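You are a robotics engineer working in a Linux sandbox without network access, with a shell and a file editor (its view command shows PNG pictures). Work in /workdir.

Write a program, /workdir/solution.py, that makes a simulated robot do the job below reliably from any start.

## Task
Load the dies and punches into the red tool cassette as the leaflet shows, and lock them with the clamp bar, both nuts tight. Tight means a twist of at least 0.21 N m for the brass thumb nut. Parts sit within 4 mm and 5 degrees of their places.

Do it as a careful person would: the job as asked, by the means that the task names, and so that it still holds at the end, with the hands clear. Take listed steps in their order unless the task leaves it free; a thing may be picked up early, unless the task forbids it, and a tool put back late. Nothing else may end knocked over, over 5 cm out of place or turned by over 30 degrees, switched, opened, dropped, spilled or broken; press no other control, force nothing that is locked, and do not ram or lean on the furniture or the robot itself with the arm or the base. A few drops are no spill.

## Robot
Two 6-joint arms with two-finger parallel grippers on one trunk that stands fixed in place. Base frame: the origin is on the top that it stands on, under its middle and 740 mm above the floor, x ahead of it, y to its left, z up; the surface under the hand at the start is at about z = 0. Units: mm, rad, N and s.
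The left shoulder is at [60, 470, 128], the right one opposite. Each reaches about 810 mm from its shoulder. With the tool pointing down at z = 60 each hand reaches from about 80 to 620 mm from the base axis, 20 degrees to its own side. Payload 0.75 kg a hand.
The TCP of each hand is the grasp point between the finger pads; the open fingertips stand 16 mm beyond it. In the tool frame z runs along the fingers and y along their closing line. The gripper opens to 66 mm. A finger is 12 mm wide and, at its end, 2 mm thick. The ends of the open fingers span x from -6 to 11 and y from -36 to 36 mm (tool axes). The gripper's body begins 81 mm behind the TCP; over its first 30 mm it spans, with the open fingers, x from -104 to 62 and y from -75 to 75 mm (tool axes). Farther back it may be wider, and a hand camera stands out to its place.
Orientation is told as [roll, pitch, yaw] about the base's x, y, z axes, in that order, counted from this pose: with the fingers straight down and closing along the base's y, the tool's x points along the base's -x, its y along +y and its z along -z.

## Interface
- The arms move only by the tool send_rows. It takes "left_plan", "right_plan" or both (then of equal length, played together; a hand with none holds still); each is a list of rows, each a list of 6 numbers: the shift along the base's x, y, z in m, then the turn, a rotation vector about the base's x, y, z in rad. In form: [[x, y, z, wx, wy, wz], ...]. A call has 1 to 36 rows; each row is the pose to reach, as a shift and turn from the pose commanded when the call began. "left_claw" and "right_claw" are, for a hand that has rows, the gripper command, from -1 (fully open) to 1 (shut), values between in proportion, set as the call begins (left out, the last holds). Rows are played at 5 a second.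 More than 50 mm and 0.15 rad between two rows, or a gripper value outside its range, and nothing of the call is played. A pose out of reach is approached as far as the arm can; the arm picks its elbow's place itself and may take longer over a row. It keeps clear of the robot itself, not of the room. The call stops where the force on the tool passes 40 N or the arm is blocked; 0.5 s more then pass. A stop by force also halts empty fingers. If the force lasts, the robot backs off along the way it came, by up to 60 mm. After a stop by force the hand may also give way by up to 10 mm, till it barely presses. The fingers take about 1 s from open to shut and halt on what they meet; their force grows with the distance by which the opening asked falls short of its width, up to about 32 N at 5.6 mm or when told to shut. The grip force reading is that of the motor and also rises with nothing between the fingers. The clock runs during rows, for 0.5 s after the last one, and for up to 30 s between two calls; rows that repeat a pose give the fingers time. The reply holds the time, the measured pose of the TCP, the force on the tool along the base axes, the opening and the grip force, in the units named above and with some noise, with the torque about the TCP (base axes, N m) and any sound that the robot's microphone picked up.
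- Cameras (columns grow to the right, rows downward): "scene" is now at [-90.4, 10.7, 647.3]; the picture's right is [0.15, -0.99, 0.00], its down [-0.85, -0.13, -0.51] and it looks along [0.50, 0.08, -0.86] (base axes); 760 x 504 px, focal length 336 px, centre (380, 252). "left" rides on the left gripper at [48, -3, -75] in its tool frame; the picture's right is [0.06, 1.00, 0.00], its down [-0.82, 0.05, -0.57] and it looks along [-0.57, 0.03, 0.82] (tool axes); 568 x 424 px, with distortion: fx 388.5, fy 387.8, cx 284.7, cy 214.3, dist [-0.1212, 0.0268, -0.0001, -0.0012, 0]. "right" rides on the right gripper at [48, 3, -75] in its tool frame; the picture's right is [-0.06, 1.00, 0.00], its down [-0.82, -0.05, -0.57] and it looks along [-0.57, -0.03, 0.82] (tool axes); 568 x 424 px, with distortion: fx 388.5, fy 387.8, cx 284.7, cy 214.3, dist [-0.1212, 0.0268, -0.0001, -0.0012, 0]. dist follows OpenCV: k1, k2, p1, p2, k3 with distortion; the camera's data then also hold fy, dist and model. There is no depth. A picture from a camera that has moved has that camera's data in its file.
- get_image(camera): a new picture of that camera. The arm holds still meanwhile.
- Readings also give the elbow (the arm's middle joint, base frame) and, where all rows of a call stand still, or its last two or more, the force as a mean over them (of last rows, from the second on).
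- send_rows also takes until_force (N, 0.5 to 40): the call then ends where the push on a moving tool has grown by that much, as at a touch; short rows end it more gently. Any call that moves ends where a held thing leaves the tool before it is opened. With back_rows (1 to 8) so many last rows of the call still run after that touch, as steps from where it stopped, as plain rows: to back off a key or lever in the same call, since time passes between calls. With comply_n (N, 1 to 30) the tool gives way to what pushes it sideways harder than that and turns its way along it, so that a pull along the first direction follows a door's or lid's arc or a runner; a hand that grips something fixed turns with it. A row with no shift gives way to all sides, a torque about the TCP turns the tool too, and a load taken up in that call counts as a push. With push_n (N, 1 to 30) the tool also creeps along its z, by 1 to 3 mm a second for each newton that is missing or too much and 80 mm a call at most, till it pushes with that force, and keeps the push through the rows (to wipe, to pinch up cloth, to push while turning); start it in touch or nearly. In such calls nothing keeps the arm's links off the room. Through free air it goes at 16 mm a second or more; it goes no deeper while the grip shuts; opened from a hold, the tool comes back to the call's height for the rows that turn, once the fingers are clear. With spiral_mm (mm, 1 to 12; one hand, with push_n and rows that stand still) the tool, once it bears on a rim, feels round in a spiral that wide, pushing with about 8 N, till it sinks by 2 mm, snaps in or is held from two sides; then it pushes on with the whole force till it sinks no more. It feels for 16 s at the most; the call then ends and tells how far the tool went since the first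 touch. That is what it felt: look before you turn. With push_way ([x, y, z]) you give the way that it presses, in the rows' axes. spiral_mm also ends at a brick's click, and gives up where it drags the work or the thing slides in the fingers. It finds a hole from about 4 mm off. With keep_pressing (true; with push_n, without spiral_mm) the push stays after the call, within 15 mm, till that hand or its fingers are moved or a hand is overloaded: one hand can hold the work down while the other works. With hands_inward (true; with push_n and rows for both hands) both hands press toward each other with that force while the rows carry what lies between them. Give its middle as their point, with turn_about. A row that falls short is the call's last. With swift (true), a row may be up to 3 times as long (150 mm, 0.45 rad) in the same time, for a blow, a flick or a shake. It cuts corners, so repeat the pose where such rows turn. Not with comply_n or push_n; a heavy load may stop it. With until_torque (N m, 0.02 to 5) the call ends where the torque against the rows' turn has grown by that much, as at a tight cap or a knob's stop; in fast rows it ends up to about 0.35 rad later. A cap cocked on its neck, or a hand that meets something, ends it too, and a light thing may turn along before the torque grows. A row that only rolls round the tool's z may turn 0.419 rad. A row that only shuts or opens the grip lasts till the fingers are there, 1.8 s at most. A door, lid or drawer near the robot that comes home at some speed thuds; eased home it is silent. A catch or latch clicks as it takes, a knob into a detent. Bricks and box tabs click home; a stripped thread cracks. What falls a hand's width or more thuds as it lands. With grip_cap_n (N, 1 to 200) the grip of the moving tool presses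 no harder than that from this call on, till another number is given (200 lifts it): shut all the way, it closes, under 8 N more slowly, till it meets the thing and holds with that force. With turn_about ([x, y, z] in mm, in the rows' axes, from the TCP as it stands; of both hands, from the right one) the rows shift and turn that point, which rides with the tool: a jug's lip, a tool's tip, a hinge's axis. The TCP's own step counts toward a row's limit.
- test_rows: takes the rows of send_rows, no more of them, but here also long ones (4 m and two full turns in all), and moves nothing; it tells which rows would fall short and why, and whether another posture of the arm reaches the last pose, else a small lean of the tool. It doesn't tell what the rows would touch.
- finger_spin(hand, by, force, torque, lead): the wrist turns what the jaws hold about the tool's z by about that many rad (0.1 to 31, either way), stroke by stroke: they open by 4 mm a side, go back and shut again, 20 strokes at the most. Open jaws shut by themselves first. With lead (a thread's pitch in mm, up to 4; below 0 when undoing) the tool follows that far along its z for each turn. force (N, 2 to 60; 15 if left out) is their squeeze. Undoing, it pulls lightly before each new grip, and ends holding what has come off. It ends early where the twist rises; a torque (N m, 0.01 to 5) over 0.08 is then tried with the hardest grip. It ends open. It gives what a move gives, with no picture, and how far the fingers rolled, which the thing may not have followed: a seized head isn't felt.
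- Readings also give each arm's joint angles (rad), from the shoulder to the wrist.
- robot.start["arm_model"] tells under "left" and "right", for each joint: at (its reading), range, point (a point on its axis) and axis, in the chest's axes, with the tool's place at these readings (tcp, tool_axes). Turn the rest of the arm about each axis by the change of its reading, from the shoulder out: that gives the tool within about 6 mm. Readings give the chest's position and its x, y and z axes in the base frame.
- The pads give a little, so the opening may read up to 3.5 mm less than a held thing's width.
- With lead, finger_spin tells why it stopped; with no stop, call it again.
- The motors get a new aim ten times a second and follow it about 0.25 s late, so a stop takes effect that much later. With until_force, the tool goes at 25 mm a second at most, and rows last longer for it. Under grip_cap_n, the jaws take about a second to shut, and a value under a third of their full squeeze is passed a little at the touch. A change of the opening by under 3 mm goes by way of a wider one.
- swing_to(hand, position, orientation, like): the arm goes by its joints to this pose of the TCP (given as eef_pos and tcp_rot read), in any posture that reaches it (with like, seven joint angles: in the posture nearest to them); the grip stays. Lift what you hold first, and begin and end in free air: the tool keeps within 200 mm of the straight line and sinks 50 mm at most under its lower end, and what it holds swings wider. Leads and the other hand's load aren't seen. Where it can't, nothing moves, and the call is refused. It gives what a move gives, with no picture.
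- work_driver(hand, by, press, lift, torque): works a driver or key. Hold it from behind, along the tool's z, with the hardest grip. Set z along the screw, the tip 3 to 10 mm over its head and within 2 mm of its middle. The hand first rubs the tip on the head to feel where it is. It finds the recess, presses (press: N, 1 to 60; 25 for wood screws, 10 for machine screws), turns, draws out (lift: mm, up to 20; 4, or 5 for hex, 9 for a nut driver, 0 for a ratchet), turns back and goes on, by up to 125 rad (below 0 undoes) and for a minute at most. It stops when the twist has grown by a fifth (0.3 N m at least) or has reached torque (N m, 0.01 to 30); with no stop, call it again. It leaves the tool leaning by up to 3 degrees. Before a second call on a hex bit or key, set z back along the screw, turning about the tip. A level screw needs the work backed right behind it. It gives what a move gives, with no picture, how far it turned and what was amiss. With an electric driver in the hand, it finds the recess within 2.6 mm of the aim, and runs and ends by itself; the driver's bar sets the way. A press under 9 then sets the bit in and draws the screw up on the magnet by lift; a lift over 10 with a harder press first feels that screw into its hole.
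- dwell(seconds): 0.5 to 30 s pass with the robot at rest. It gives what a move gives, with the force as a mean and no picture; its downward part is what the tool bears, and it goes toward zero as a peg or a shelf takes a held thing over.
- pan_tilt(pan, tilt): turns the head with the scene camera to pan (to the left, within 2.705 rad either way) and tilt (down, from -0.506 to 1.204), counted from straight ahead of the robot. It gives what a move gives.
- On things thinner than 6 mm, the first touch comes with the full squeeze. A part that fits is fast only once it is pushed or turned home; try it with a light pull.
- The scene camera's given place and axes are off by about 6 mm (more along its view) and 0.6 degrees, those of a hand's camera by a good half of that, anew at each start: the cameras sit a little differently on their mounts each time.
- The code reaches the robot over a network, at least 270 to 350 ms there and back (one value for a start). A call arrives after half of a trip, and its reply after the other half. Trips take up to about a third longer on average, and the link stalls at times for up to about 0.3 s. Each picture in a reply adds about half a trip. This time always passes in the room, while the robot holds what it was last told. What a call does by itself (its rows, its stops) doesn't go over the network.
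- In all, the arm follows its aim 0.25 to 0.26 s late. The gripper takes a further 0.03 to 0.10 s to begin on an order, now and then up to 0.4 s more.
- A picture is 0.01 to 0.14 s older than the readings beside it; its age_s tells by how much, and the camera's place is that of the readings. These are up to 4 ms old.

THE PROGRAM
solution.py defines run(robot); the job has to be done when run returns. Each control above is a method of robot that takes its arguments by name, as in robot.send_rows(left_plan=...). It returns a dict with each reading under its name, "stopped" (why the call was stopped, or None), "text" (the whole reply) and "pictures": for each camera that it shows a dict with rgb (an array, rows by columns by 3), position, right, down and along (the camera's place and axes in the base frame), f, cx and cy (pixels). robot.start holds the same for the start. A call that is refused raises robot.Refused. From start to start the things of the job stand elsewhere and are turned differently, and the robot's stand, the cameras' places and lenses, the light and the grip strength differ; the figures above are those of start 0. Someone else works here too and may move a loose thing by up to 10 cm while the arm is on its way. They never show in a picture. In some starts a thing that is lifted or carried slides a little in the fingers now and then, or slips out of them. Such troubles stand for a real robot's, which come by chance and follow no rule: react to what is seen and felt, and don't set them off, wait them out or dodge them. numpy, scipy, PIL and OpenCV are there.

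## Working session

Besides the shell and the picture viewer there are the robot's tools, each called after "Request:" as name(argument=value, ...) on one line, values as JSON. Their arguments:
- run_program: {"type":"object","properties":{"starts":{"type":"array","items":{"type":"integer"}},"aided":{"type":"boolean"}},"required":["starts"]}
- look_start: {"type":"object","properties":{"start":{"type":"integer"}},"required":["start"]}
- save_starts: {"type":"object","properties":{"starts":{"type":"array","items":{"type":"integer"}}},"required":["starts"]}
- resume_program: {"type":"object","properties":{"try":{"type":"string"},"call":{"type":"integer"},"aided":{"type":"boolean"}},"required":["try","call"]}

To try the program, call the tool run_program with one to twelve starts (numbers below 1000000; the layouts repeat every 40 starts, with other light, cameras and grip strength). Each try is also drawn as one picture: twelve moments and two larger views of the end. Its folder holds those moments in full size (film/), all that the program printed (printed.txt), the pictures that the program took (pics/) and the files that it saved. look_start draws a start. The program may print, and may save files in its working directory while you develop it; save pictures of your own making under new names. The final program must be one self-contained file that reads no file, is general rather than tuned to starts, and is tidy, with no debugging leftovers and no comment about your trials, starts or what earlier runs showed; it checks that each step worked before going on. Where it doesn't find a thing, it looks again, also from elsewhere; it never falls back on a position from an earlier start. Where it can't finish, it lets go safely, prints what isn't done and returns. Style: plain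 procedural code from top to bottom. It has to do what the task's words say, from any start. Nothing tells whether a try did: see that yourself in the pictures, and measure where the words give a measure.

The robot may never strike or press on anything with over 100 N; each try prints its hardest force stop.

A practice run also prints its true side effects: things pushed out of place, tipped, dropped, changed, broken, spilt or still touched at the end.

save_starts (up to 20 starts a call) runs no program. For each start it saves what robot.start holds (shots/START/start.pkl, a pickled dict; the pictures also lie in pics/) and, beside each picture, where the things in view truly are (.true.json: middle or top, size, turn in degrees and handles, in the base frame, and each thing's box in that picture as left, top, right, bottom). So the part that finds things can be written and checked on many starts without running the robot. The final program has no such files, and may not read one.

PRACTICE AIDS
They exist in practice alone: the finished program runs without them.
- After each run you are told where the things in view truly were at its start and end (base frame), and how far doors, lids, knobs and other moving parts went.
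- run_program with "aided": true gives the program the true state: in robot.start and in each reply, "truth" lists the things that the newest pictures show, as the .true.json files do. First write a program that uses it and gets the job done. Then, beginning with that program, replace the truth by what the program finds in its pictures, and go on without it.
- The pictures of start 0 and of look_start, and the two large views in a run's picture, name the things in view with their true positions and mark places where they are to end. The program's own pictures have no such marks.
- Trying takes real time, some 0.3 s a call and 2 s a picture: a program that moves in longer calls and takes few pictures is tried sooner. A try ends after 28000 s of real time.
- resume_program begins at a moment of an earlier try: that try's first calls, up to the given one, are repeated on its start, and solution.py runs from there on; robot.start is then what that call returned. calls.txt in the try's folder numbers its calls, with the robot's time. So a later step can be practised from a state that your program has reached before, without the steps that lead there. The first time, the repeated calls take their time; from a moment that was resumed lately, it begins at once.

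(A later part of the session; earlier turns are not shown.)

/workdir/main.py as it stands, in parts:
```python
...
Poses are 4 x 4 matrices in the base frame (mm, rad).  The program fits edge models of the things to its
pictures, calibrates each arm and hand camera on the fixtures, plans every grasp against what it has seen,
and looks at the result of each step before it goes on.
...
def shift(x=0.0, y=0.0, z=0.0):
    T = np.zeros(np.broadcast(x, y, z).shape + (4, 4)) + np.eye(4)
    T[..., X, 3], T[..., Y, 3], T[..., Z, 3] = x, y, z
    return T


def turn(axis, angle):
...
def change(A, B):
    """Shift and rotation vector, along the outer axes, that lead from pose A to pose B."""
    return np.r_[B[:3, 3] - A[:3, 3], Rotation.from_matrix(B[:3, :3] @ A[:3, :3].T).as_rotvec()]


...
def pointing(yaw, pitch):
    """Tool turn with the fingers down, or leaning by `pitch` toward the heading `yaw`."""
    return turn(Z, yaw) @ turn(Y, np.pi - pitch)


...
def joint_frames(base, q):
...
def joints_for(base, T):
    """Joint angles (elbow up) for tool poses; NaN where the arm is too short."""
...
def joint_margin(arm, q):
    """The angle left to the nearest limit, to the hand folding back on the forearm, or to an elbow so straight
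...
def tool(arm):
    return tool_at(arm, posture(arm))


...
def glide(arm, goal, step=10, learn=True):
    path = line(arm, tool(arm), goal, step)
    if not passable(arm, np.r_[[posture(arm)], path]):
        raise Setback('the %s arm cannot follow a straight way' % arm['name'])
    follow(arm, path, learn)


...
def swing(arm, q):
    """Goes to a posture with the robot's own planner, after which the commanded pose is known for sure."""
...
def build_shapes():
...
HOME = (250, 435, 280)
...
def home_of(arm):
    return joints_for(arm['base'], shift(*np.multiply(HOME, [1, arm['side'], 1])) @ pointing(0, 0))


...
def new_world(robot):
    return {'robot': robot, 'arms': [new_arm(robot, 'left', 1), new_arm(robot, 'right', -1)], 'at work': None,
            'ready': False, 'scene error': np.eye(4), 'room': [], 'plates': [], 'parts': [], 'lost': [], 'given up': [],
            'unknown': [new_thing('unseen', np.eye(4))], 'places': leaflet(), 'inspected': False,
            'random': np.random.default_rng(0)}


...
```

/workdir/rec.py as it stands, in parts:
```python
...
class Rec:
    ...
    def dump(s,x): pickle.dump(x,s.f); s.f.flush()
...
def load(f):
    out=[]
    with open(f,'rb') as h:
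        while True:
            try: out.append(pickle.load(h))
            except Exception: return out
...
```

Request:
run_program(starts=[80,83,85,87,92,99], aided=true)

```text
start 80: the program ran to its end; ended at 1249 s after 453 calls; force stops 0; side effects: none; picture: runs/028_start80/film.png
truly, at the start (base frame, mm): green-banded die middle [211.0, 476.0, 17.0], turned 12.0 degrees; red-banded die middle [323.0, 212.0, 10.0], turned -63.0 degrees; blue-banded die middle [345.0, 485.0, 17.0], turned -14.0 degrees; yellow-banded die middle [145.0, 205.0, 30.0], turned 171.0 degrees; ear punch middle [469.0, -227.0, 40.0], turned -63.0 degrees; orange-banded punch middle [452.0, -343.0, 40.0], turned -121.0 degrees; blue-banded punch middle [127.0, -145.0, 40.0], turned 12.0 degrees; ear punch middle [423.0, -149.0, 40.0], turned -160.0 degrees; clamp bar middle [409.0, 67.0, 47.0], turned -80.0 degrees; brass thumb nut middle [452.0, 264.0, 9.0], turned 44.0 degrees; brass thumb nut middle [333.0, -139.0, 9.0], turned -40.0 degrees; leaflet middle [598.0, 96.0, 133.0], turned -93.0 degrees; ring binder middle [620.0, 560.0, 159.0], turned -88.0 degrees
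truly, at the end (base frame, mm): green-banded die middle [211.0, 476.0, 17.0], turned 12.0 degrees; red-banded die middle [323.0, 212.0, 10.0], turned -63.0 degrees; blue-banded die middle [345.0, 485.0, 17.0], turned -14.0 degrees; yellow-banded die middle [145.0, 205.0, 30.0], turned 171.0 degrees; ear punch middle [322.0, -27.0, 50.0], turned -90.0 degrees; orange-banded punch middle [322.0, 43.0, 50.0], turned -90.0 degrees; blue-banded punch middle [322.0, 13.0, 50.0], turned -90.0 degrees; ear punch middle [322.0, 87.0, 50.0], turned 90.0 degrees; clamp bar middle [409.0, 67.0, 47.0], turned -80.0 degrees; brass thumb nut middle [452.0, 264.0, 9.0], turned 44.0 degrees; brass thumb nut middle [333.0, -139.0, 9.0], turned -40.0 degrees; ring binder middle [620.0, 560.0, 159.0], turned -88.0 degrees
240 Setback: the left arm fell short
262 Setback: the left arm fell short
284 Setback: the left arm fell short
306 Setback: the left arm fell short
328 Setback: the left arm fell short
350 Setback: the left arm fell short
453 Not done: green die
453 Not done: red die
453 Not done: blue die
453 Not done: yellow die
453 Not done: clamp bar
453 Not done: nut
453 Not done: nut
calls 453 clock 1248 cpu 127 real 1260 MB 302

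start 83: the program ran to its end; ended at 1743 s after 748 calls; force stops 0; side effects: none; picture: runs/028_start83/film.png
truly, at the start (base frame, mm): green-banded die middle [508.0, 247.0, 30.0], turned -86.0 degrees; red-banded die middle [324.0, 417.0, 30.0], turned -44.0 degrees; blue-banded die middle [97.0, 302.0, 30.0], turned -55.0 degrees; yellow-banded die middle [27.0, 129.0, 30.0], turned -162.0 degrees; ear punch middle [332.0, -200.0, 40.0], turned 102.0 degrees; orange-banded punch middle [125.0, -236.0, 40.0], turned 73.0 degrees; blue-banded punch middle [455.0, -284.0, 14.0], turned -113.0 degrees; ear punch middle [239.0, -480.0, 40.0], turned -82.0 degrees; clamp bar middle [435.0, 27.0, 47.0], turned -85.0 degrees; brass thumb nut middle [169.0, -99.0, 9.0], turned -61.0 degrees; brass thumb nut middle [411.0, -371.0, 9.0], turned -73.0 degrees; leaflet middle [626.0, -108.0, 133.0], turned -100.0 degrees
truly, at the end (base frame, mm): green-banded die middle [258.0, 31.0, 40.0], turned 90.0 degrees; red-banded die middle [258.0, 1.0, 40.0], turned -90.0 degrees; blue-banded die middle [258.0, -34.0, 40.0], turned 90.0 degrees; yellow-banded die middle [258.0, -76.0, 40.0], turned -90.0 degrees; ear punch middle [322.0, 37.0, 50.0], turned 90.0 degrees; orange-banded punch middle [322.0, -7.0, 50.0], turned -90.0 degrees; blue-banded punch middle [322.0, -38.0, 50.0], turned -90.0 degrees; ear punch middle [322.0, -77.0, 50.0], turned -90.0 degrees; clamp bar middle [290.0, -20.0, 79.0], turned -90.0 degrees; brass thumb nut middle [290.0, 98.0, 49.0], turned -4.0 degrees; brass thumb nut middle [290.0, -138.0, 49.0], turned -52.0 degrees; ring binder middle [620.0, 510.0, 159.0], turned -88.0 degrees
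203 Setback: the right arm finds no clear way
214 Setback: the right arm finds no clear way
444 Setback: the fingers meet something on the way to the nut
748 All parts are in the cassette and both nuts are tight.
calls 748 clock 1742 cpu 112 real 1668 MB 340

start 85: the program ran to its end; ended at 1633 s after 678 calls; force stops 0; side effects: none; picture: runs/028_start85/film.png
truly, at the start (base frame, mm): green-banded die middle [406.0, 199.0, 30.0], turned -177.0 degrees; red-banded die middle [188.0, 59.0, 30.0], turned -80.0 degrees; blue-banded die middle [110.0, -44.0, 30.0], turned 179.0 degrees; yellow-banded die middle [180.0, 167.0, 30.0], turned 103.0 degrees; ear punch middle [444.0, -456.0, 14.0], turned 67.0 degrees; orange-banded punch middle [328.0, -529.0, 14.0], turned 37.0 degrees; blue-banded punch middle [309.0, -241.0, 26.0], turned 88.0 degrees; ear punch middle [194.0, -102.0, 40.0], turned -159.0 degrees; clamp bar middle [425.0, 24.0, 47.0], turned 76.0 degrees; brass thumb nut middle [427.0, 255.0, 9.0], turned -74.0 degrees; brass thumb nut middle [222.0, -536.0, 9.0], turned 50.0 degrees; ring binder middle [620.0, 460.0, 159.0], turned -88.0 degrees
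truly, at the end (base frame, mm): green-banded die middle [258.0, -19.0, 40.0], turned 90.0 degrees; red-banded die middle [258.0, -49.0, 40.0], turned -90.0 degrees; blue-banded die middle [258.0, -84.0, 40.0], turned -90.0 degrees; yellow-banded die middle [258.0, -124.0, 40.0], turned 90.0 degrees; ear punch middle [322.0, -127.0, 50.0], turned -90.0 degrees; orange-banded punch middle [322.0, -56.0, 50.0], turned -90.0 degrees; blue-banded punch middle [322.0, -86.0, 50.0], turned 90.0 degrees; ear punch middle [322.0, -13.0, 50.0], turned 90.0 degrees; clamp bar middle [291.0, -71.0, 79.0], turned 90.0 degrees; brass thumb nut middle [290.0, 48.0, 49.0], turned -3.0 degrees; brass thumb nut middle [290.0, -188.0, 49.0], turned 131.0 degrees; ring binder middle [620.0, 460.0, 159.0], turned -88.0 degrees
529 Setback: the nut is not where it was
678 All parts are in the cassette and both nuts are tight.
calls 678 clock 1633 cpu 126 real 1593 MB 308

start 87: the program ran to its end; ended at 1685 s after 691 calls; force stops 0; side effects: none; picture: runs/028_start87/film.png
truly, at the start (base frame, mm): green-banded die middle [149.0, 105.0, 30.0], turned 74.0 degrees; red-banded die middle [223.0, 487.0, 30.0], turned -134.0 degrees; blue-banded die middle [443.0, 328.0, 30.0], turned -76.0 degrees; yellow-banded die middle [429.0, 259.0, 30.0], turned 8.0 degrees; ear punch middle [259.0, -155.0, 24.0], turned -85.0 degrees; orange-banded punch middle [221.0, -427.0, 14.0], turned 143.0 degrees; blue-banded punch middle [428.0, -261.0, 40.0], turned 167.0 degrees; ear punch middle [116.0, 35.0, 40.0], turned -178.0 degrees; clamp bar middle [413.0, 40.0, 47.0], turned -88.0 degrees; brass thumb nut middle [196.0, -164.0, 9.0], turned -34.0 degrees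; brass thumb nut middle [460.0, -147.0, 9.0], turned 96.0 degrees; leaflet middle [595.0, 78.0, 133.0], turned -88.0 degrees
truly, at the end (base frame, mm): green-banded die middle [258.0, 81.0, 40.0], turned 90.0 degrees; red-banded die middle [258.0, 51.0, 40.0], turned 90.0 degrees; blue-banded die middle [258.0, 16.0, 40.0], turned 90.0 degrees; yellow-banded die middle [258.0, -25.0, 40.0], turned -90.0 degrees; ear punch middle [322.0, -27.0, 50.0], turned -90.0 degrees; orange-banded punch middle [322.0, 43.0, 50.0], turned -90.0 degrees; blue-banded punch middle [322.0, 13.0, 50.0], turned -90.0 degrees; ear punch middle [322.0, 87.0, 50.0], turned 90.0 degrees; clamp bar middle [290.0, 29.0, 79.0], turned -90.0 degrees; brass thumb nut middle [290.0, -88.0, 49.0], turned 27.0 degrees; brass thumb nut middle [290.0, 148.0, 49.0], turned 98.0 degrees; ring binder middle [620.0, 560.0, 159.0], turned -88.0 degrees
691 All parts are in the cassette and both nuts are tight.
calls 691 clock 1684 cpu 144 real 1670 MB 291

start 92: the program ran to its end; ended at 1479 s after 605 calls; force stops 0; side effects: none; picture: runs/028_start92/film.png
truly, at the start (base frame, mm): green-banded die middle [198.0, 317.0, 30.0], turned 116.0 degrees; red-banded die middle [212.0, 560.0, 30.0], turned 77.0 degrees; blue-banded die middle [470.0, 398.0, 30.0], turned 99.0 degrees; yellow-banded die middle [204.0, 224.0, 30.0], turned 39.0 degrees; ear punch middle [443.0, -232.0, 40.0], turned -51.0 degrees; orange-banded punch middle [462.0, -44.0, 40.0], turned 86.0 degrees; blue-banded punch middle [134.0, -180.0, 40.0], turned 145.0 degrees; ear punch middle [99.0, 114.0, 40.0], turned -156.0 degrees; clamp bar middle [399.0, 152.0, 47.0], turned -83.0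 degrees; brass thumb nut middle [467.0, 177.0, 9.0], turned -10.0 degrees; brass thumb nut middle [131.0, -296.0, 9.0], turned 127.0 degrees; leaflet middle [638.0, 57.0, 133.0], turned -81.0 degrees
truly, at the end (base frame, mm): green-banded die middle [258.0, 181.0, 40.0], turned 90.0 degrees; red-banded die middle [258.0, 151.0, 40.0], turned 90.0 degrees; blue-banded die middle [258.0, 116.0, 40.0], turned 90.0 degrees; yellow-banded die middle [258.0, 74.0, 40.0], turned 90.0 degrees; ear punch middle [322.0, 73.0, 50.0], turned -90.0 degrees; orange-banded punch middle [322.0, 143.0, 50.0], turned 90.0 degrees; blue-banded punch middle [322.0, 113.0, 50.0], turned 89.0 degrees; ear punch middle [322.0, 187.0, 50.0], turned 90.0 degrees; clamp bar middle [290.0, 130.0, 79.0], turned -90.0 degrees; brass thumb nut middle [290.0, 248.0, 49.0], turned 52.0 degrees; brass thumb nut middle [290.0, 12.0, 49.0], turned -152.0 degrees
605 All parts are in the cassette and both nuts are tight.
calls 605 clock 1478 cpu 111 real 1443 MB 328

start 99: the program ran to its end; ended at 1555 s after 658 calls; force stops 0; side effects: none; picture: runs/028_start99/film.png
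truly, at the start (base frame, mm): green-banded die middle [272.0, 443.0, 30.0], turned 157.0 degrees; red-banded die middle [199.0, 189.0, 30.0], turned 64.0 degrees; blue-banded die middle [364.0, 193.0, 30.0], turned -22.0 degrees; yellow-banded die middle [423.0, 320.0, 30.0], turned 138.0 degrees; ear punch middle [286.0, -389.0, 40.0], turned 55.0 degrees; orange-banded punch middle [354.0, -442.0, 40.0], turned -8.0 degrees; blue-banded punch middle [143.0, -147.0, 40.0], turned -58.0 degrees; ear punch middle [124.0, 49.0, 40.0], turned 144.0 degrees; clamp bar middle [414.0, -63.0, 47.0], turned 98.0 degrees; brass thumb nut middle [54.0, 100.0, 9.0], turned 15.0 degrees; brass thumb nut middle [448.0, -343.0, 9.0], turned -139.0 degrees; leaflet middle [640.0, -27.0, 133.0], turned -98.0 degrees
truly, at the end (base frame, mm): green-banded die middle [258.0, 81.0, 40.0], turned 90.0 degrees; red-banded die middle [258.0, 51.0, 40.0], turned -90.0 degrees; blue-banded die middle [258.0, 16.0, 40.0], turned 90.0 degrees; yellow-banded die middle [258.0, -24.0, 40.0], turned -90.0 degrees; ear punch middle [322.0, -27.0, 50.0], turned -90.0 degrees; orange-banded punch middle [322.0, 42.0, 50.0], turned -90.0 degrees; blue-banded punch middle [322.0, 12.0, 50.0], turned 90.0 degrees; ear punch middle [322.0, 87.0, 50.0], turned 90.0 degrees; clamp bar middle [290.0, 29.0, 79.0], turned 90.0 degrees; brass thumb nut middle [290.0, 148.0, 49.0], turned 38.0 degrees; brass thumb nut middle [290.0, -88.0, 49.0], turned -63.0 degrees; ring binder middle [620.0, 560.0, 159.0], turned -88.0 degrees
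256 Setback: the red die is not to be made out in the hand
658 All parts are in the cassette and both nuts are tight.
calls 658 clock 1554 cpu 92 real 1543 MB 289
```

```bash
cd /workdir; awk '$1>=225 && $1<=266' runs/028_start80/trace.txt | cut -c1-230; python - <<'E'
import rec
L=rec.load('runs/028_start80/log.pk')
for i in range(236,243):
    n,k,o=L[i]; print(i,n,len(k.get('left_plan',[])),o.get('left_joint angles'),o.get('left_eef_pos'))
    if 'out of reach' in o.get('text',''): print(o['text'][:700])
E
```

```text
 226   633   lower from 95 True miss [0.35 1.28 0.42] rot [ 0.43 -0.13 -0.04]
 230   639   fit set_down blue punch   c=[327.7  13.8  50.1] tilt   0.3 yaw  -90.2 score 72 seen 122 sh [0.77 1.   0.  ] moved [ 0.24  0.43  0.15  0.17 -0.19 -0.2 ]
 233   649 look_over: had 11 now 11 unknown [array([ 675., -456.])]
 233   649 PLAN green die    c=[215.9 476.6  16.5] tilt  98.2 yaw -167.7 score left cost 8.0 theta 120 width 39.5 open 49.5 last False -> c=[140.  100.   16.7] tilt  98.0 yaw -120.0 cpu 3
 236   658   fit pick green die    c=[216.1 476.8  16.6] tilt  98.2 yaw -167.6 score 182 seen 206 sh [0.84 1.   0.99] moved [ 0.22  0.2   0.16 -0.06 -0.09  0.08]
 240   664   STOP the left arm fell short follow glide [219.53 464.53  43.87]
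 240   664 PRINT Setback: the left arm fell short
 240   664 RECOVER left None [219.53 464.53  43.87]
 249   687   spot [213. 471.] 3 green die    c=[215.8 476.7  16.6] tilt  97.9 yaw -167.9 score 427 seen 612 sh [0.74 0.98 0.98] cpu 2
 249   687 look_over: had 10 now 11 unknown [array([ 675., -456.])]
 253   703 inspect
 253   703     ear punch    c=[32.2 56.4 50.6] tilt   0.2 yaw   90.3 score 236 seen 342 sh [0.72 1.   0.  ] at [32.36 50.57 10.3 ]
 253   703     ear punch    c=[ 32.  -56.7  50.3] tilt   0.5 yaw  -90.0 score 184 seen 312 sh [0.69 1.   0.  ] at [ 32.29 -50.8   10.09]
 253   703     orange punch c=[32.5 13.5 50.1] tilt   0.1 yaw   90.0 score 194 seen 334 sh [0.65 1.   0.84] at [32.6  13.39  9.86]
 253   703     blue punch   c=[ 32.1 -17.1  50.2] tilt   0.2 yaw  -90.2 score 160 seen 288 sh [0.68 1.   0.93] at [ 32.21 -17.04   9.99]
 255   708 look_over: had 11 now 11 unknown [array([ 675., -456.])]
 255   708 PLAN green die    c=[215.8 476.7  16.6] tilt  97.9 yaw -167.9 score left cost 8.2 theta 113 width 39.5 open 49.5 last False -> c=[140.  100.   16.7] tilt  98.0 yaw -120.0 cpu 2
 258   717   fit pick green die    c=[216.2 477.   16.6] tilt  97.9 yaw -167.7 score 177 seen 190 sh [0.85 1.   1.  ] moved [ 0.43  0.3  -0.07  0.02 -0.14  0.18]
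 262   723   STOP the left arm fell short follow glide [218.15 468.89  46.74]
 262   723 PRINT Setback: the left arm fell short
 262   723 RECOVER left None [218.15 468.89  46.74]
236 get_image 0 None None
237 send_rows 5 [0.445, -0.314, 0.0, 2.56, -0.328, 1.197, -0.686] [216.9, 461.5, 61.1]
238 send_rows 4 [0.429, -0.291, 0.0, 2.59, -0.344, 1.141, -0.674] [215.7, 465.9, 50.0]
239 send_rows 4 [0.421, -0.283, 0.0, 2.601, -0.351, 1.119, -0.674] [215.9, 467.4, 46.1]
clock: 663.4
left_eef_pos: [215.9, 467.4, 46.1]
left_tcp_rot: [0.005, 0.408, -1.295]
left_wrist_force: [0.6, -3.4, 7.4]
left_ft_torque: [0.11, 0.27, 0.13]
left_opening: 49.6
left_grip_force: 0.1
left_joint angles: [0.421, -0.283, 0.0, 2.601, -0.351, 1.119, -0.674]
left_elbow: [39.5, 481.4, 434.1]
left hand out of reach, approached as far as the arm can: row 2 (row 2: the arm would meet the robot's body; short by 4.0 mm and 0.0 rad)
right_eef_pos: [244.1, -438.6, 279.2]
right_tcp_rot: [-0.009, 0.03, 0.017]
right_wrist_force: [6.5, 0.1, 1.2]
right_ft_torque: [0.04, -0.26, -0.02]
right_opening: 33.6
right_grip_force: 0.1
right_joint angles: [0.175, -0.531, 0.0, 1.894, -0.003, 1.81, 0.154]
right
240 swing_to 0 [0.421, -0.283, 0.0, 2.601, -0.351, 1.117, -0.674] [215.9, 467.4, 45.6]
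241 swing_to 0 [0.421, -0.283, 0.0, 2.601, -0.351, 1.115, -0.674] [216.1, 467.3, 45.6]
242 send_rows 1 [0.417, -0.283, 0.0, 2.601, -0.349, 1.115, -0.679] [216.4, 467.6, 45.6]
```

```bash
cd /workdir; awk '$1>=188 && $1<=232' runs/028_start83/trace.txt | cut -c1-220; echo ......; awk '$1>=430 && $1<=462' runs/028_start83/trace.txt | cut -c1-220
```

```text
 192   557   in hand True open 25.0 slid [ 0.33 -0.32  0.71  0.39  0.08 -0.11] cpu 1
 195   562   feel True 0.1,0.2,-0.7 -0.4,0.3,0.5 -0.2,0.0,0.4
 196   564   lower from 25 True miss [ 0.15  0.19 -0.48] rot [ 0.08 -0.07  0.32]
 200   570   fit set_down blue punch   c=[ 139.7 -200.5   13.4] tilt 102.0 yaw -119.9 score 105 seen 128 sh [0.81 0.96 0.97] moved [-0.24 -0.44 -0.28 -0.    0.03  0.06]
 202   575 look_over: had 11 now 11 unknown [array([ 672., -507.])]
 202   575 PLAN blue punch   c=[ 139.7 -200.5   13.4] tilt 102.0 yaw -119.9 sc right cost 7.2 theta 67 width 24.5 open 34.5 last False -> c=[ 140.  -200.    40.2] tilt   0.0 yaw   90.0 cpu 2
 203   580 PRINT Setback: the right arm finds no clear way
 203   580 RECOVER right None [ 250.57 -436.08  280.31]
 206   583 look_over: had 11 now 11 unknown [array([ 672., -507.])]
 210   595 inspect
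 210   595     ear punch    c=[31.8 56.7 50.6] tilt   0.6 yaw   90.0 score 161 seen 238 sh [0.71 1.   0.  ] at [31.92 50.39 10.38]
 210   595     ear punch    c=[ 32.1 -56.5  50.4] tilt   0.2 yaw  -90.4 score 121 seen 197 sh [0.68 1.   0.  ] at [ 32.06 -50.52  10.14]
 210   595     orange punch c=[32.2 13.6 50.5] tilt   0.2 yaw  -90.0 score 232 seen 381 sh [0.64 1.   0.92] at [32.19 13.79 10.29]
 213   609 look_over: had 11 now 11 unknown [array([ 672., -507.])]
 213   609 PLAN blue punch   c=[ 139.7 -200.5   13.4] tilt 102.0 yaw -119.9 sc right cost 7.4 theta 67 width 24.5 open 34.5 last False -> c=[ 140.  -200.    40.2] tilt   0.0 yaw   90.0 cpu 2
 214   614 PRINT Setback: the right arm finds no clear way
 214   614 RECOVER right None [ 249.96 -436.39  280.58]
 217   616 look_over: had 11 now 11 unknown [array([ 672., -507.])]
 221   628 inspect
 221   628     ear punch    c=[31.7 56.5 50.8] tilt   0.5 yaw   90.0 score 159 seen 232 sh [0.71 1.   0.  ] at [31.89 50.29 10.58]
 221   628     ear punch    c=[ 32.  -56.6  50.5] tilt   0.2 yaw  -90.3 score 120 seen 195 sh [0.69 1.   0.  ] at [ 31.94 -50.6   10.31]
 221   628     orange punch c=[32.1 13.6 50.7] tilt   0.2 yaw  -90.0 score 237 seen 384 sh [0.65 1.   0.93] at [32.05 13.71 10.45]
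 224   642 look_over: had 11 now 11 unknown [array([ 672., -507.])]
 224   642 PLAN blue punch   c=[ 139.7 -200.5   13.4] tilt 102.0 yaw -119.9 sc right cost 8.0 theta 67 width 24.5 open 34.5 last False -> c=[ 140.  -200.    40.2] tilt   0.0 yaw   90.0 cpu 3
 227   654   fit pick blue punch   c=[ 139.7 -199.4   13.1] tilt 101.5 yaw -120.0 score 113 seen 137 sh [0.82 0.95 0.99] moved [-0.05  0.95 -0.67  0.22  0.41 -0.1 ]
 231   662   feel True -0.3,1.1,0.0 -0.3,0.1,0.8 -0.9,0.0,-0.6 -0.4,0.4,-0.7
......
 431  1078   lower from 36 True miss [ 0.71 -0.08 -1.3 ] rot [0.19 0.14 0.04]
 435  1083   fit set_down clamp bar    c=[294.9 -19.9  77.6] tilt   0.2 yaw   89.8 score 138 seen 149 sh [0.89 0.   0.95] moved [-0.41  0.97  0.09 -0.1  -0.2  -0.05]
 437  1092 look_over: had 11 now 11 unknown [array([ 672., -507.])]
 437  1092 PLAN nut          c=[173.6 -99.4   8.7] tilt   0.1 yaw   -5.6 score left cost 3.2 theta 15 width 29.7 open 39.7 last True -> c=[295.7  97.1  56. ] tilt   0.0 yaw   89.9 cpu 3
 440  1104   fit pick nut          c=[173.7 -99.4   8.8] tilt   0.2 yaw   -4.0 score 37 seen 67 sh [0.63 0.   0.82] moved [ 0.18 -0.03  0.11 -0.15 -0.1   1.58]
 444  1112   feel False -0.0,-0.2,1.1 -0.8,-1.3,1.8 -1.0,-0.3,-0.2 -0.0,-3.2,5.3
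 444  1112 PRINT Setback: the fingers meet something on the way to the nut
 444  1112 RECOVER left None [ 173.19 -101.73   29.15]
 453  1136   spot [171. -99.] 3 nut          c=[173.9 -99.3   9.2] tilt   0.8 yaw   -6.8 score 107 seen 161 sh [0.74 0.   0.87] cpu 2
 453  1136 look_over: had 10 now 11 unknown [array([ 672., -507.])]
 458  1155 inspect
 458  1155     ear punch    c=[31.4 55.7 50.9] tilt   0.2 yaw   90.2 score 128 seen 239 sh [0.6 1.  0. ] at [31.26 49.87 10.67]
 458  1155     ear punch    c=[ 31.7 -56.5  50.6] tilt   0.1 yaw  -90.3 score 236 seen 304 sh [0.75 1.   0.  ] at [ 31.83 -50.55  10.41]
 458  1155     orange punch c=[31.6 12.8 50.7] tilt   0.4 yaw  -90.4 score 142 seen 233 sh [0.65 1.   0.75] at [31.43 12.66 10.46]
 458  1155     blue punch   c=[ 31.7 -17.6  50.6] tilt   0.2 yaw   90.5 score 90 seen 170 sh [0.67 1.   0.06] at [ 31.61 -17.52  10.32]
 458  1155     green die    c=[-32.2  49.8  39.8] tilt   0.3 yaw  -90.1 score 77 seen 154 sh [0.63 1.   0.17] at [-32.01  49.75  10.44]
 458  1155     red die      c=[-32.2  20.4  39.8] tilt   0.3 yaw   91.0 score 85 seen 177 sh [0.62 1.   0.41] at [-32.06  20.43  10.38]
 458  1155     blue die     c=[-31.8 -14.4  40.2] tilt   0.4 yaw  -90.1 score 227 seen 363 sh [0.74 0.99 0.56] at [-31.6  -14.49  10.79]
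 458  1155     yellow die   c=[-32.1 -55.8  40. ] tilt   0.2 yaw   90.0 score 55 seen 75 sh [0.81 1.   0.83] at [-32.02 -55.92  10.61]
 458  1155     clamp bar    c=[-0.5  0.5 78.4] tilt   0.3 yaw   90.0 score 156 seen 250 sh [0.68 0.   0.82] at [-0.25  0.49 32.44]
 460  1164 look_over: had 11 now 11 unknown [array([ 672., -507.])]
 460  1164 PLAN nut          c=[173.9 -99.3   9.2] tilt   0.8 yaw   -6.8 score left cost 3.2 theta 15 width 29.7 open 39.7 last True -> c=[295.7  97.1  56. ] tilt   0.0 yaw   89.9 cpu 2
```

```bash
cd /workdir; python showlog.py 028_start83 left 438 470 2>&1 | cut -c1-200; cat showlog.py; awk '$1>=460 && $1<=472' runs/028_start83/trace.txt | cut -c1-220
```

```text
438 send_ 1098 (1, [0.0, 0.0, 0.0, 0.0, 0.0, 0.0]) -0.20303030303030312 [244.  437.8 280. ] F [1.8 0.8 1.3] T [-0.1   0.06 -0.04] q [ 0.19 -0.53  1.89 -0.02  1.81  0.21] 39.8 
439 send_ 1104 (26, [-77.4, -527.0, -201.5, -0.1, -0.3, -0.9])  [165.1 -83.3  74.8] F [-2.  21.4 -0.5] T [0.42 0.13 0.07] q [ 1.44  0.66  1.12 -0.16  1.18  0.62] 39.8 
440 get_image 
441 send_ 1106 (5, [0.2, 0.2, -20.7, 0.0, -0.0, 0.0])  [166.3 -86.3  58.9] F [ 1.5 -3.9  5.5] T [ 0.4  -0.08  0.03] q [ 1.44  0.68  1.12 -0.18  1.15  0.65] 39.8 
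442 send_ 1108 (5, [4.9, -3.3, -11.3, -0.0, 0.0, 0.0])  [167.8 -89.8  47. ] F [-0.9 -1.   5.9] T [0.43 0.01 0.07] q [ 1.44  0.71  1.12 -0.18  1.12  0.66] 39.8 
443 send_ 1110 (5, [2.9, -2.2, -12.9, 0.0, -0.0, -0.0])  [169.9 -91.3  32.5] F [-2.   6.   3.6] T [0.41 0.11 0.07] q [ 1.43  0.73  1.12 -0.18  1.1   0.66] 39.8 
444 send_ 1112 (4, [3.3, -5.2, -9.2, -0.0, -0.0, -0.0])  [173.  -96.5  25.3] F [-0.7 -1.2  5. ] T [0.43 0.13 0.1 ] q [ 1.43  0.75  1.12 -0.18  1.07  0.66] 39.8 
445 swing 1113   [173.1 -96.4  24.9] F [ 0.5 -6.4  0. ] T [0.28 0.13 0.05] q [ 1.43  0.75  1.12 -0.18  1.07  0.66] 39.8 
446 send_ 1114 (1, [0.0, 0.0, 0.0, 0.0, 0.0, 0.0]) -0.3878787878787877 [173.2 -96.4  25.1] F [ 0.9 -3.2 -1.4] T [-0.01  0.11  0.01] q [ 1.43  0.75  1.12 -0.18  1.07  0.66] 45.9 
447 send_ 1116 (8, [-11.6, 11.2, 65.2, -0.0, -0.0, -0.0])  [163.3 -85.4  73.6] F [ 0.4 -0.9 -8.8] T [-0.37 -0.12 -0.03] q [ 1.45  0.66  1.13 -0.18  1.16  0.66] 45.9 
448 send_ 1122 (26, [78.8, 527.8, 175.1, 0.2, 0.3, 0.9])  [245.5 437.9 281.9] F [10.1 -3.8  6.2] T [ 0.   -0.43  0.04] q [ 0.19 -0.53  1.88 -0.02  1.81  0.21] 45.9 
449 get_image 
450 send_ 1129   [244.5 438.3 281.3] F [ 6.7 -2.7  3.4] T [ 0.02 -0.28  0.05] q [ 0.19 -0.53  1.89 -0.02  1.81  0.21] 45.9 
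451 get_image 
452 send_ 1136   [243.6 438.5 281.2] F [ 4.6 -2.1  2. ] T [ 0.05 -0.18  0.02] q [ 0.19 -0.53  1.89 -0.02  1.81  0.21] 45.9 
453 get_image 
454 send_ 1143   [243.2 438.6 281.3] F [ 4.  -1.9  1.3] T [ 0.01 -0.14  0.04] q [ 0.19 -0.53  1.89 -0.02  1.81  0.21] 45.9 
455 get_image 
456 send_ 1149   [243.3 438.7 281.3] F [ 3.8 -0.3  0.2] T [ 0.05 -0.07  0.04] q [ 0.19 -0.54  1.89 -0.02  1.81  0.21] 45.9 
457 send_ 1155   [243.  438.7 281.5] F [ 2.8 -0.4  0.3] T [ 0.06 -0.09  0.05] q [ 0.19 -0.54  1.89 -0.02  1.81  0.21] 45.9 
458 get_image 
459 send_ 1164   [242.8 438.8 281.7] F [ 2.9 -1.4  0.3] T [ 0.03 -0.03  0.02] q [ 0.19 -0.54  1.89 -0.02  1.81  0.21] 45.9 
460 get_image 
461 send_ 1168 (1, [0.0, 0.0, 0.0, 0.0, 0.0, 0.0]) -0.20303030303030312 [242.2 438.7 282. ] F [ 1.7 -3.2 -0.9] T [ 0.02 -0.36  0.08] q [ 0.18 -0.54  1.89 -0.01  1.82  0.2 ] 39.7 
462 send_ 1174 (26, [-76.4, -526.0, -201.2, -0.1, -0.3, -0.9])  [162.7 -83.3  75. ] F [-1.7 15.1  0.7] T [0.36 0.15 0.11] q [ 1.45  0.66  1.11 -0.17  1.19  0.61] 39.7 
463 get_image 
464 send_ 1176 (5, [3.8, 0.8, -20.6, 0.0, 0.0, 0.0])  [165.3 -85.2  58.9] F [-0.2 -0.7  5.7] T [0.41 0.17 0.08] q [ 1.44  0.69  1.11 -0.18  1.16  0.64] 39.7 
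465 send_ 1178 (5, [2.7, -6.7, -7.9, -0.0, 0.0, 0.0])  [168.7 -89.1  47. ] F [-2.6 20.1  1.2] T [ 0.37 -0.05  0.06] q [ 1.44  0.72  1.1  -0.18  1.14  0.64] 39.7 
466 send_ 1180 (5, [2.0, 1.5, -17.6, 0.0, -0.0, -0.0])  [172.3 -90.3  32. ] F [-0.4 -4.5  6. ] T [ 0.39 -0.04  0.11] q [ 1.43  0.74  1.11 -0.18  1.11  0.64] 39.7 
467 send_ 1182 (4, [0.3, -7.2, -7.4, -0.0, 0.0, -0.0])  [172.4 -94.5  22.1] F [-2.6 15.3  2.7] T [ 0.41 -0.07  0.07] q [ 1.43  0.76  1.11 -0.18  1.08  0.64] 39.7 
468 send_ 1183 (2, [0.3, 1.7, -0.7, 0.0, -0.0, 0.0])  [173.3 -94.4  20.2] F [-2.2 23.8 -0.2] T [-0.4   0.1  -0.09] q [ 1.43  0.77  1.1  -0.19  1.09  0.64] 39.7 
469 send_ 1184 (1, [0.0, 0.0, 0.0, 0.0, 0.0, 0.0]) 1.0 [173.1 -94.6  20.2] F [-3.2 18.3  1.1] T [-0.21 -0.16 -0.04] q [ 1.43  0.77  1.1  -0.18  1.09  0.64] 28.8 
470 send_ 1186 (7, [-0.4, -3.4, 49.4, -0.0, -0.0, -0.0])  [172.8 -94.9  40.4] F [ -0.5  -0.8 -10.5] T [-0.38 -0.18 -0.04] q [ 1.43  0.75  1.06 -0.18  1.15  0.63] 28.8 
import sys,rec,numpy as np
np.set_printoptions(precision=2,suppress=True,linewidth=200)
L=rec.load('runs/%s/log.pk'%sys.argv[1]); h=sys.argv[2]; off=int(sys.argv[5]) if len(sys.argv)>5 else 0
for i in range(int(sys.argv[3]),int(sys.argv[4])+1):
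    n,k,o=L[i-off]
    if h+'_eef_pos' not in o: print(i,n,o.get('refused','')); continue
    p=k.get(h+'_plan'); 
    print(i,n[:5],'%.0f'%o['clock'],(len(p),(np.array(p[-1])*[1e3,1e3,1e3,1,1,1]).round(1).tolist()) if p else '',k.get(h+'_claw',''),np.array(o[h+'_eef_pos']),'F',np.array(o[h+'_wrist_force']),'T',np.array(o[h+'_ft_torque']),'q',np.array(o[h+'_joint angles'])[[0,1,3,4,5,6]],o[h+'_opening'],(o['stopped'] or '')[:16])
 460  1164 look_over: had 11 now 11 unknown [array([ 672., -507.])]
 460  1164 PLAN nut          c=[173.9 -99.3   9.2] tilt   0.8 yaw   -6.8 score left cost 3.2 theta 15 width 29.7 open 39.7 last True -> c=[295.7  97.1  56. ] tilt   0.0 yaw   89.9 cpu 2
 463  1174   fit pick nut          c=[173.5 -99.4   9.2] tilt   0.5 yaw   -4.8 score 39 seen 67 sh [0.67 0.   0.82] moved [-0.38 -0.16 -0.01 -0.32  0.04  1.97]
 467  1182   feel True -0.7,1.4,0.5 0.4,-0.1,1.2 1.7,1.1,-1.2 -0.5,-0.9,1.6
 472  1195   in hand True open 28.8 slid [-0.05 -0.02  0.45  0.35 -0.2  -0.41] cpu 1
```

```bash
cd /workdir; awk '$1>=520 && $1<=545' runs/028_start85/trace.txt | grep -v '      .* at \[' | cut -c1-220; echo ....;  awk '$1>=243 && $1<=290' runs/028_start99/trace.txt | grep -v '      .* at \[' | cut -c1-220; cat v1.py v5.py
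```

```text
 521  1293   nut: z 60.5 spin 0.35 lag 29 twist 0.37 open 28.2 [('brass thumb ', [290.0, 48.0, 49.0], -3.0, 0)]
 523  1296   tighten 0.37
 524  1296   fit screw_down nut          c=[292.8  50.5  48.6] tilt   0.1 yaw   90.0 score 35 seen 67 sh [0.56 0.   0.9 ] moved [ 0.03 -0.07 -0.29  0.02 -0.02 -0.05]
 526  1302 look_over: had 11 now 11 unknown [array([ 672., -552.])]
 526  1302 PLAN nut          c=[ 225.5 -533.8    8.6] tilt   0.0 yaw   -0.3 sc right cost 3.1 theta 7 width 29.7 open 39.7 last True -> c=[ 293.1 -185.6   56. ] tilt   0.0 yaw  135.1 cpu 3
 529  1310   fit pick nut          c=[ 226.1 -533.1    8.5] tilt   0.0 yaw   -0.2 score -24 seen 65 sh [0.06 0.   0.  ] moved [ 0.55  0.66 -0.02 -0.01 -0.03  0.04]
 529  1310 PRINT Setback: the nut is not where it was
 529  1310 RECOVER right None [ 235.94 -533.14   74.39]
 539  1337   spot [ 195. -615.] 3 nut          c=[ 193.6 -623.4    8.4] tilt   0.0 yaw   -0.2 score 97 seen 165 sh [0.67 0.   0.87] cpu 2
 539  1337 look_over: had 10 now 11 unknown [array([ 672., -552.])]
 543  1351 inspect
 543  1351     ear punch    c=[32.1 55.8 50.5] tilt   0.5 yaw   89.4 score 73 seen 85 sh [0.79 1.   0.  ] at [32.08 49.61 10.32]
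 543  1351     ear punch    c=[ 32.2 -56.8  50.5] tilt   0.0 yaw  -89.7 score 160 seen 216 sh [0.71 1.   0.  ] at [ 32.2  -50.94  10.29]
 543  1351     orange punch c=[31.9 12.7 50.9] tilt   0.1 yaw  -89.8 score 62 seen 74 sh [0.63 1.   0.78] at [31.82 12.71 10.63]
 543  1351     blue punch   c=[ 32.2 -16.4  50.5] tilt   0.4 yaw  -90.0 score 51 seen 71 sh [0.72 1.   0.05] at [ 32.24 -16.08  10.22]
 543  1351     green die    c=[-32.1  50.7  40. ] tilt   0.1 yaw  -90.2 score 87 seen 185 sh [0.63 1.   0.06] at [-32.1   50.65  10.59]
 543  1351     blue die     c=[-31.8 -13.8  40.1] tilt   0.4 yaw   90.2 score 262 seen 460 sh [0.69 0.98 0.68] at [-31.62 -13.61  10.7 ]
 543  1351     yellow die   c=[-31.6 -53.4  40.2] tilt   0.6 yaw   90.4 score 91 seen 157 sh [0.69 1.   0.81] at [-31.37 -53.25  10.76]
 543  1351     clamp bar    c=[ 0.5 -1.1 78.5] tilt   0.3 yaw   90.1 score 211 seen 281 sh [0.73 0.   0.88] at [ 0.77 -1.03 32.47]
 545  1358 look_over: had 11 now 11 unknown [array([ 672., -552.])]
 545  1358 PLAN nut          c=[ 193.6 -623.4    8.4] tilt   0.0 yaw   -0.2 sc right cost 3.0 theta 0 width 29.7 open 39.7 last True -> c=[ 293.1 -185.6   56. ] tilt   0.0 yaw   90.1 cpu 2
....
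 244   685   in hand True open 25.6 slid [ 0.13 -0.05  0.67 -0.12  0.23 -0.07] cpu 1
 252   699   feel True 0.5,-0.5,0.6 0.5,-0.5,1.1 0.6,-0.4,0.1 0.5,-0.6,0.8 0.2,-0.1,0.2 0.0,-1.1,1.0 -0.5,-0.7,-1.1
 254   702   lower from 70 False miss [-0.64 -0.78  2.06] rot [-0.74 -0.25  0.05]
 256   704   in hand False open 25.6 slid [-0. -0.  0. -0.  0.  0.] cpu 2
 256   704 PRINT Setback: the red die is not to be made out in the hand
 256   704 RECOVER left red die [260.1   42.93  68.86]
 261   720   in hand True open 25.6 slid [ 0.3  -0.04 -0.54  0.02 -0.09  0.08] cpu 1
 264   725   feel True -0.0,-1.1,0.6 -0.1,-0.1,0.0 0.1,0.2,0.0
 265   727   lower from 25 True miss [0.14 0.3  0.  ] rot [-0.11  0.26  0.2 ]
 269   732   fit set_down red die      c=[140.2  39.9  29.4] tilt   0.3 yaw   30.0 score 79 seen 120 sh [0.78 0.99 0.  ] moved [ 0.29 -0.09 -0.02  0.08 -0.27 -0.03]
 271   738 look_over: had 11 now 11 unknown [array([ 669., -465.])]
 275   748 inspect
 275   748     ear punch    c=[32.2 56.4 50.3] tilt   0.2 yaw   90.2 score 111 seen 203 sh [0.63 1.   0.  ] at [32.36 50.45 10.06]
 275   748     ear punch    c=[ 31.5 -57.2  50.3] tilt   0.5 yaw  -90.0 score 107 seen 213 sh [0.62 1.   0.  ] at [ 31.93 -51.29  10.01]
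 275   748     orange punch c=[32.1 12.  50.3] tilt   0.3 yaw   90.1 score 195 seen 327 sh [0.65 1.   0.95] at [32.26 11.96 10.1 ]
 275   748     blue punch   c=[ 31.7 -19.   50.2] tilt   0.4 yaw  -90.5 score 132 seen 269 sh [0.6  1.   0.81] at [ 31.95 -19.16   9.97]
 275   748     green die    c=[-31.9  50.5  40.1] tilt   0.1 yaw   89.9 score 270 seen 452 sh [0.69 1.   0.88] at [-31.8   50.49  10.74]
 277   755 look_over: had 11 now 11 unknown [array([ 669., -465.])]
 277   755 PLAN red die      c=[140.2  39.9  29.4] tilt   0.3 yaw   30.0 score left cost 2.8 theta 15 width 26.0 open 36.0 last True -> c=[260.5  47.1  39.1] tilt   0.0 yaw  -90.5 cpu 1
 280   764   fit pick red die      c=[139.9  39.9  29.8] tilt   0.6 yaw   29.9 score 92 seen 133 sh [0.76 0.98 0.  ] moved [-0.11  0.08  0.44  0.12 -0.25 -0.05]
 284   771   feel True -0.1,-0.6,0.3 0.1,-0.5,0.6 0.4,-0.6,0.4 0.3,0.3,0.2
 289   785   in hand True open 25.2 slid [-0.3  -0.03  0.61  0.07  0.32 -0.16] cpu 1
from dv import *
import rec,sys
build_shapes()
ims=[]
for run in ('45','52','55','59'):
    for n,who,d,vs,a in rec.load('runs/025_start%s/views.pk'%run):
        if who=='look_in_hand':
            w=rec.unpack_world(d); arm=[x for x in w['arms'] if x['name']==a][0]; v=rec.unpack_view(vs[0]); main.hand_view=lambda *a:v
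            g=arm['held']['grip'].copy(); T=tool(arm)
            b=fit(dict(arm['held'],T=T@g),[v],[],IN_HAND,CLOSE_UP,T)
            r=main.look_in_hand(w,arm); b2=fit(dict(arm['held'],T=T@arm['held']['grip']),[v],[],IN_HAND*.01,(1,),T)
            print(run,n,r,desc(b)[:13],desc(b)[60:],'|',desc(b2)[60:],change(g,arm['held']['grip'])*[1,1,1,57,57,57])
            if not r or b2['shares'][0]<.56: ims.append(draw(v,[b],s=2,box=(130,150,490,460)).resize((480,413)))
sheet(ims[:12],'/tmp/o.png',1450)
from dv import *
import rec,sys
build_shapes()
for run in ('45','52','55','59'):
    first=None
    for n,who,d,vs,a in rec.load('runs/025_start%s/views.pk'%run):
        if who=='pick': first=None
        if who=='look_in_hand':
            w=rec.unpack_world(d); arm=[x for x in w['arms'] if x['name']==a][0]; v=rec.unpack_view(vs[0])
            if first is None: first=arm['held']['grip'].copy()
            T=tool(arm); held=dict(arm['held'],T=T@first)
            sw=np.cross(T[:3,1],DOWN); sw/=norm(sw); axes=frame(np.c_[sw,T[:3,1],np.cross(sw,T[:3,1])],put(T,np.array([2.5,0,9])))
            out=''
            for sp in ([4,1.5,4,.015,.12,.015],[.25,1.5,4,.015,.12,.015]):
                b=max((fit(dict(held,T=axes@shift(z=z)@turn(Y,an)@inv(axes)@held['T']),[v],[],np.array(sp),CLOSE_UP,axes) for z in (0,5) for an in (-.1,0,.1)),key=score_of)
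                out+=' %s %.0f'%(change(np.eye(4),inv(axes)@b['T']@inv(held['T'])@axes)*[1,1,1,57,57,57],b['score'])
            c=fit(w['cassette'],[v],w['parts']+[b],np.array([.7,.7,.2,.001,.001,.003]),(2,1.5,1,1),shift(*b['T'][:2,3]))
            if held['kind'] in('clamp bar','nut','blue punch','yellow die'): print(run,n,held['kind'][:6],out,'| cass',(c['T']@inv(w['cassette']['T'])@b['T']-b['T'])[:3,3],'%.2f'%(57*change(w['cassette']['T'],c['T'])[5]),'%.0f %.2f'%(c['seen'][0],c['shares'][0]))
```

```bash
cd /workdir; cat > self0.py <<'E'
import pickle,numpy as np
from main import *
def run(robot):
    build_shapes(); w=new_world(robot); out=[]
    for arm in w['arms']:
        glide(arm, shift(HOME[X], tool(arm)[Y, 3], HOME[Z]) @ pointing(0, 0), 40, learn=False); swing(arm, home_of(arm))
    r=np.random.default_rng(int(robot.start['left_eef_pos'][0]*100)); 
    for it in range(500):
        arm=w['arms'][it%2]
        while True:
            if it%10<7: a=r.uniform(-2.2,2.2); d=r.uniform(90,300); p=(60+d*np.cos(a),470*arm['side']+d*np.sin(a),r.uniform(10,200))
            else: a=r.uniform(-2.5,2.5); d=r.uniform(50,200); p=(d*np.cos(a),d*np.sin(a)*arm['side'],r.uniform(10,250))
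            q=joints_for(arm['base'],shift(*p)@pointing(r.uniform(-np.pi,np.pi),r.uniform(0,1.2))@turn(Z,r.uniform(-np.pi,np.pi)))
            if joint_margin(arm,q)>0: break
        up=q.copy(); up[1:3]=[-.3,1.5]; qs=np.r_[np.linspace(arm['sent'],up,13)[1:],np.linspace(up,q,17)[1:]]
        start=joint_frames(np.eye(4),arm['sent'])[-1]
        rows=[(change(start,T)/[1000,1000,1000,1,1,1]).tolist() for T in joint_frames(np.eye(4),qs)[-1]]
        try: o=robot.test_rows(**{arm['name']+'_plan':rows}); out.append((arm['side'],qs,{k:v for k,v in o.items() if k!='pictures'}))
        except robot.Refused as e: out.append((arm['side'],qs,{'text':'REFUSED '+str(e)}))
    pickle.dump(out,open('self.pk','wb'))
E
cp solution.py sol_dev.py; cat > solution.py <<'E'
import sys; sys.path.insert(0,'/workdir')
import self0
def run(robot): self0.run(robot)
E
```

```text
(no output)
```

Request:
run_program(starts=[80,83], aided=true)

```text
start 80: the program ran to its end; ended at 170 s after 504 calls; force stops 0; side effects: none; picture: runs/029_start80/film.png
truly, at the start (base frame, mm): green-banded die middle [211.0, 476.0, 17.0], turned 12.0 degrees; red-banded die middle [323.0, 212.0, 10.0], turned -63.0 degrees; blue-banded die middle [345.0, 485.0, 17.0], turned -14.0 degrees; yellow-banded die middle [145.0, 205.0, 30.0], turned 171.0 degrees; ear punch middle [469.0, -227.0, 40.0], turned -63.0 degrees; orange-banded punch middle [452.0, -343.0, 40.0], turned -121.0 degrees; blue-banded punch middle [127.0, -145.0, 40.0], turned 12.0 degrees; ear punch middle [423.0, -149.0, 40.0], turned -160.0 degrees; clamp bar middle [409.0, 67.0, 47.0], turned -80.0 degrees; brass thumb nut middle [452.0, 264.0, 9.0], turned 44.0 degrees; brass thumb nut middle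 [333.0, -139.0, 9.0], turned -40.0 degrees; leaflet middle [598.0, 96.0, 133.0], turned -93.0 degrees; ring binder middle [620.0, 560.0, 159.0], turned -88.0 degrees
truly, at the end (base frame, mm): green-banded die middle [211.0, 476.0, 17.0], turned 12.0 degrees; red-banded die middle [323.0, 212.0, 10.0], turned -63.0 degrees; blue-banded die middle [345.0, 485.0, 17.0], turned -14.0 degrees; yellow-banded die middle [145.0, 205.0, 30.0], turned 171.0 degrees; ear punch middle [469.0, -227.0, 40.0], turned -63.0 degrees; orange-banded punch middle [452.0, -343.0, 40.0], turned -121.0 degrees; blue-banded punch middle [127.0, -145.0, 40.0], turned 12.0 degrees; ear punch middle [423.0, -149.0, 40.0], turned -160.0 degrees; clamp bar middle [409.0, 67.0, 47.0], turned -80.0 degrees; brass thumb nut middle [452.0, 264.0, 9.0], turned 44.0 degrees; brass thumb nut middle [333.0, -139.0, 9.0], turned -40.0 degrees; ring binder middle [620.0, 560.0, 159.0], turned -88.0 degrees

start 83: the program ran to its end; ended at 176 s after 504 calls; force stops 0; side effects: none; picture: runs/029_start83/film.png
truly, at the start (base frame, mm): green-banded die middle [508.0, 247.0, 30.0], turned -86.0 degrees; red-banded die middle [324.0, 417.0, 30.0], turned -44.0 degrees; blue-banded die middle [97.0, 302.0, 30.0], turned -55.0 degrees; yellow-banded die middle [27.0, 129.0, 30.0], turned -162.0 degrees; ear punch middle [332.0, -200.0, 40.0], turned 102.0 degrees; orange-banded punch middle [125.0, -236.0, 40.0], turned 73.0 degrees; blue-banded punch middle [455.0, -284.0, 14.0], turned -113.0 degrees; ear punch middle [239.0, -480.0, 40.0], turned -82.0 degrees; clamp bar middle [435.0, 27.0, 47.0], turned -85.0 degrees; brass thumb nut middle [169.0, -99.0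, 9.0], turned -61.0 degrees; brass thumb nut middle [411.0, -371.0, 9.0], turned -73.0 degrees; leaflet middle [626.0, -108.0, 133.0], turned -100.0 degrees
truly, at the end (base frame, mm): green-banded die middle [508.0, 247.0, 30.0], turned -86.0 degrees; red-banded die middle [324.0, 417.0, 30.0], turned -44.0 degrees; blue-banded die middle [97.0, 302.0, 30.0], turned -55.0 degrees; yellow-banded die middle [27.0, 129.0, 30.0], turned -162.0 degrees; ear punch middle [332.0, -200.0, 40.0], turned 102.0 degrees; orange-banded punch middle [125.0, -236.0, 40.0], turned 73.0 degrees; blue-banded punch middle [455.0, -284.0, 14.0], turned -113.0 degrees; ear punch middle [239.0, -480.0, 40.0], turned -82.0 degrees; clamp bar middle [435.0, 27.0, 47.0], turned -85.0 degrees; brass thumb nut middle [169.0, -99.0, 9.0], turned -61.0 degrees; brass thumb nut middle [411.0, -371.0, 9.0], turned -73.0 degrees; ring binder middle [620.0, 510.0, 159.0], turned -88.0 degrees
```

```bash
cd /workdir; cp sol_dev.py solution.py; cat > self1.py <<'E'
import pickle,re,collections
from dv import *
D=sum((pickle.load(open('runs/029_start%d/self.pk'%s,'rb')) for s in (80,83)),[])
c=collections.Counter(re.sub(r'[-\d.]+','#',o['text'])[:150] for _,_,o in D)
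for k,v in c.most_common(8): print(v,repr(k))
print([o for _,_,o in D if 'body' in o['text']][0])
E
python self1.py | cut -c1-900
```

```text
643 'every row is in reach'
28 "left hand would fall short: row # (row #: the arm would meet the robot's body; short by # mm and # rad; no clear posture reaches the last pose from he"
24 "right hand would fall short: row # (row #: the arm would meet the robot's body; short by # mm and # rad; no clear posture reaches the last pose from h"
20 'right hand would fall short: row #, #, #, #, #, #, #, #, #, #, #, #, #, #, #, #, #, #, # (row #: joint # at its end (# is at the shoulder); short by #'
20 'right hand would fall short: row #, #, #, #, #, #, #, #, #, #, #, #, #, #, #, #, #, # (row #: joint # at its end (# is at the shoulder); short by # mm'
19 'left hand would fall short: row #, #, #, #, #, #, #, #, #, #, #, #, #, #, #, #, #, #, #, # (row #: joint # at its end (# is at the shoulder); short by'
18 'right hand would fall short: row #, #, #, #, #, #, #, #, #, #, #, #, #, #, #, #, #, #, #, # (row #: joint # at its end (# is at the shoulder); short b'
17 'left hand would fall short: row #, #, #, #, #, #, #, #, #, #, #, #, #, #, #, #, #, # (row #: joint # at its end (# is at the shoulder); short by # mm '
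{'stopped': None, 'text': "right hand would fall short: row 19, 20, 21, 22, 23, 24, 25, 26, 27, 28 (row 19: the arm would meet the robot's body; short by 25.0 mm and 0.035 rad; no clear posture reaches the last pose from here; it does with the tool turned by [-0.14, -0.105, -0.192] rad about the base axes)", 'right hand would fall short': "row 19, 20, 21, 22, 23, 24, 25, 26, 27, 28 (row 19: the arm would meet the robot's body; short by 25.0 mm and 0.035 rad; no clear posture reaches the last pose from here; it does with the tool turned by [-0.14, -0.105, -0.192] rad about the base axes)", 'truth': [{'name': 'green-banded die', 'centre': [211.0, 476.0, 17.0], 'size': [40.0, 36.0, 59.0], 'yaw': 12.0, 'tilt': 98, 'foot_top_z': [-5.0, 39.0]}, {'name': 'red-banded die', 'centre': [323.0, 212.0, 10.0], 'size': [20.0, 36.0, 59.0], 'yaw': -63.0, 'tilt': 90, 'foot_top_z': [0.0, 20.0]}, {'name': '
```

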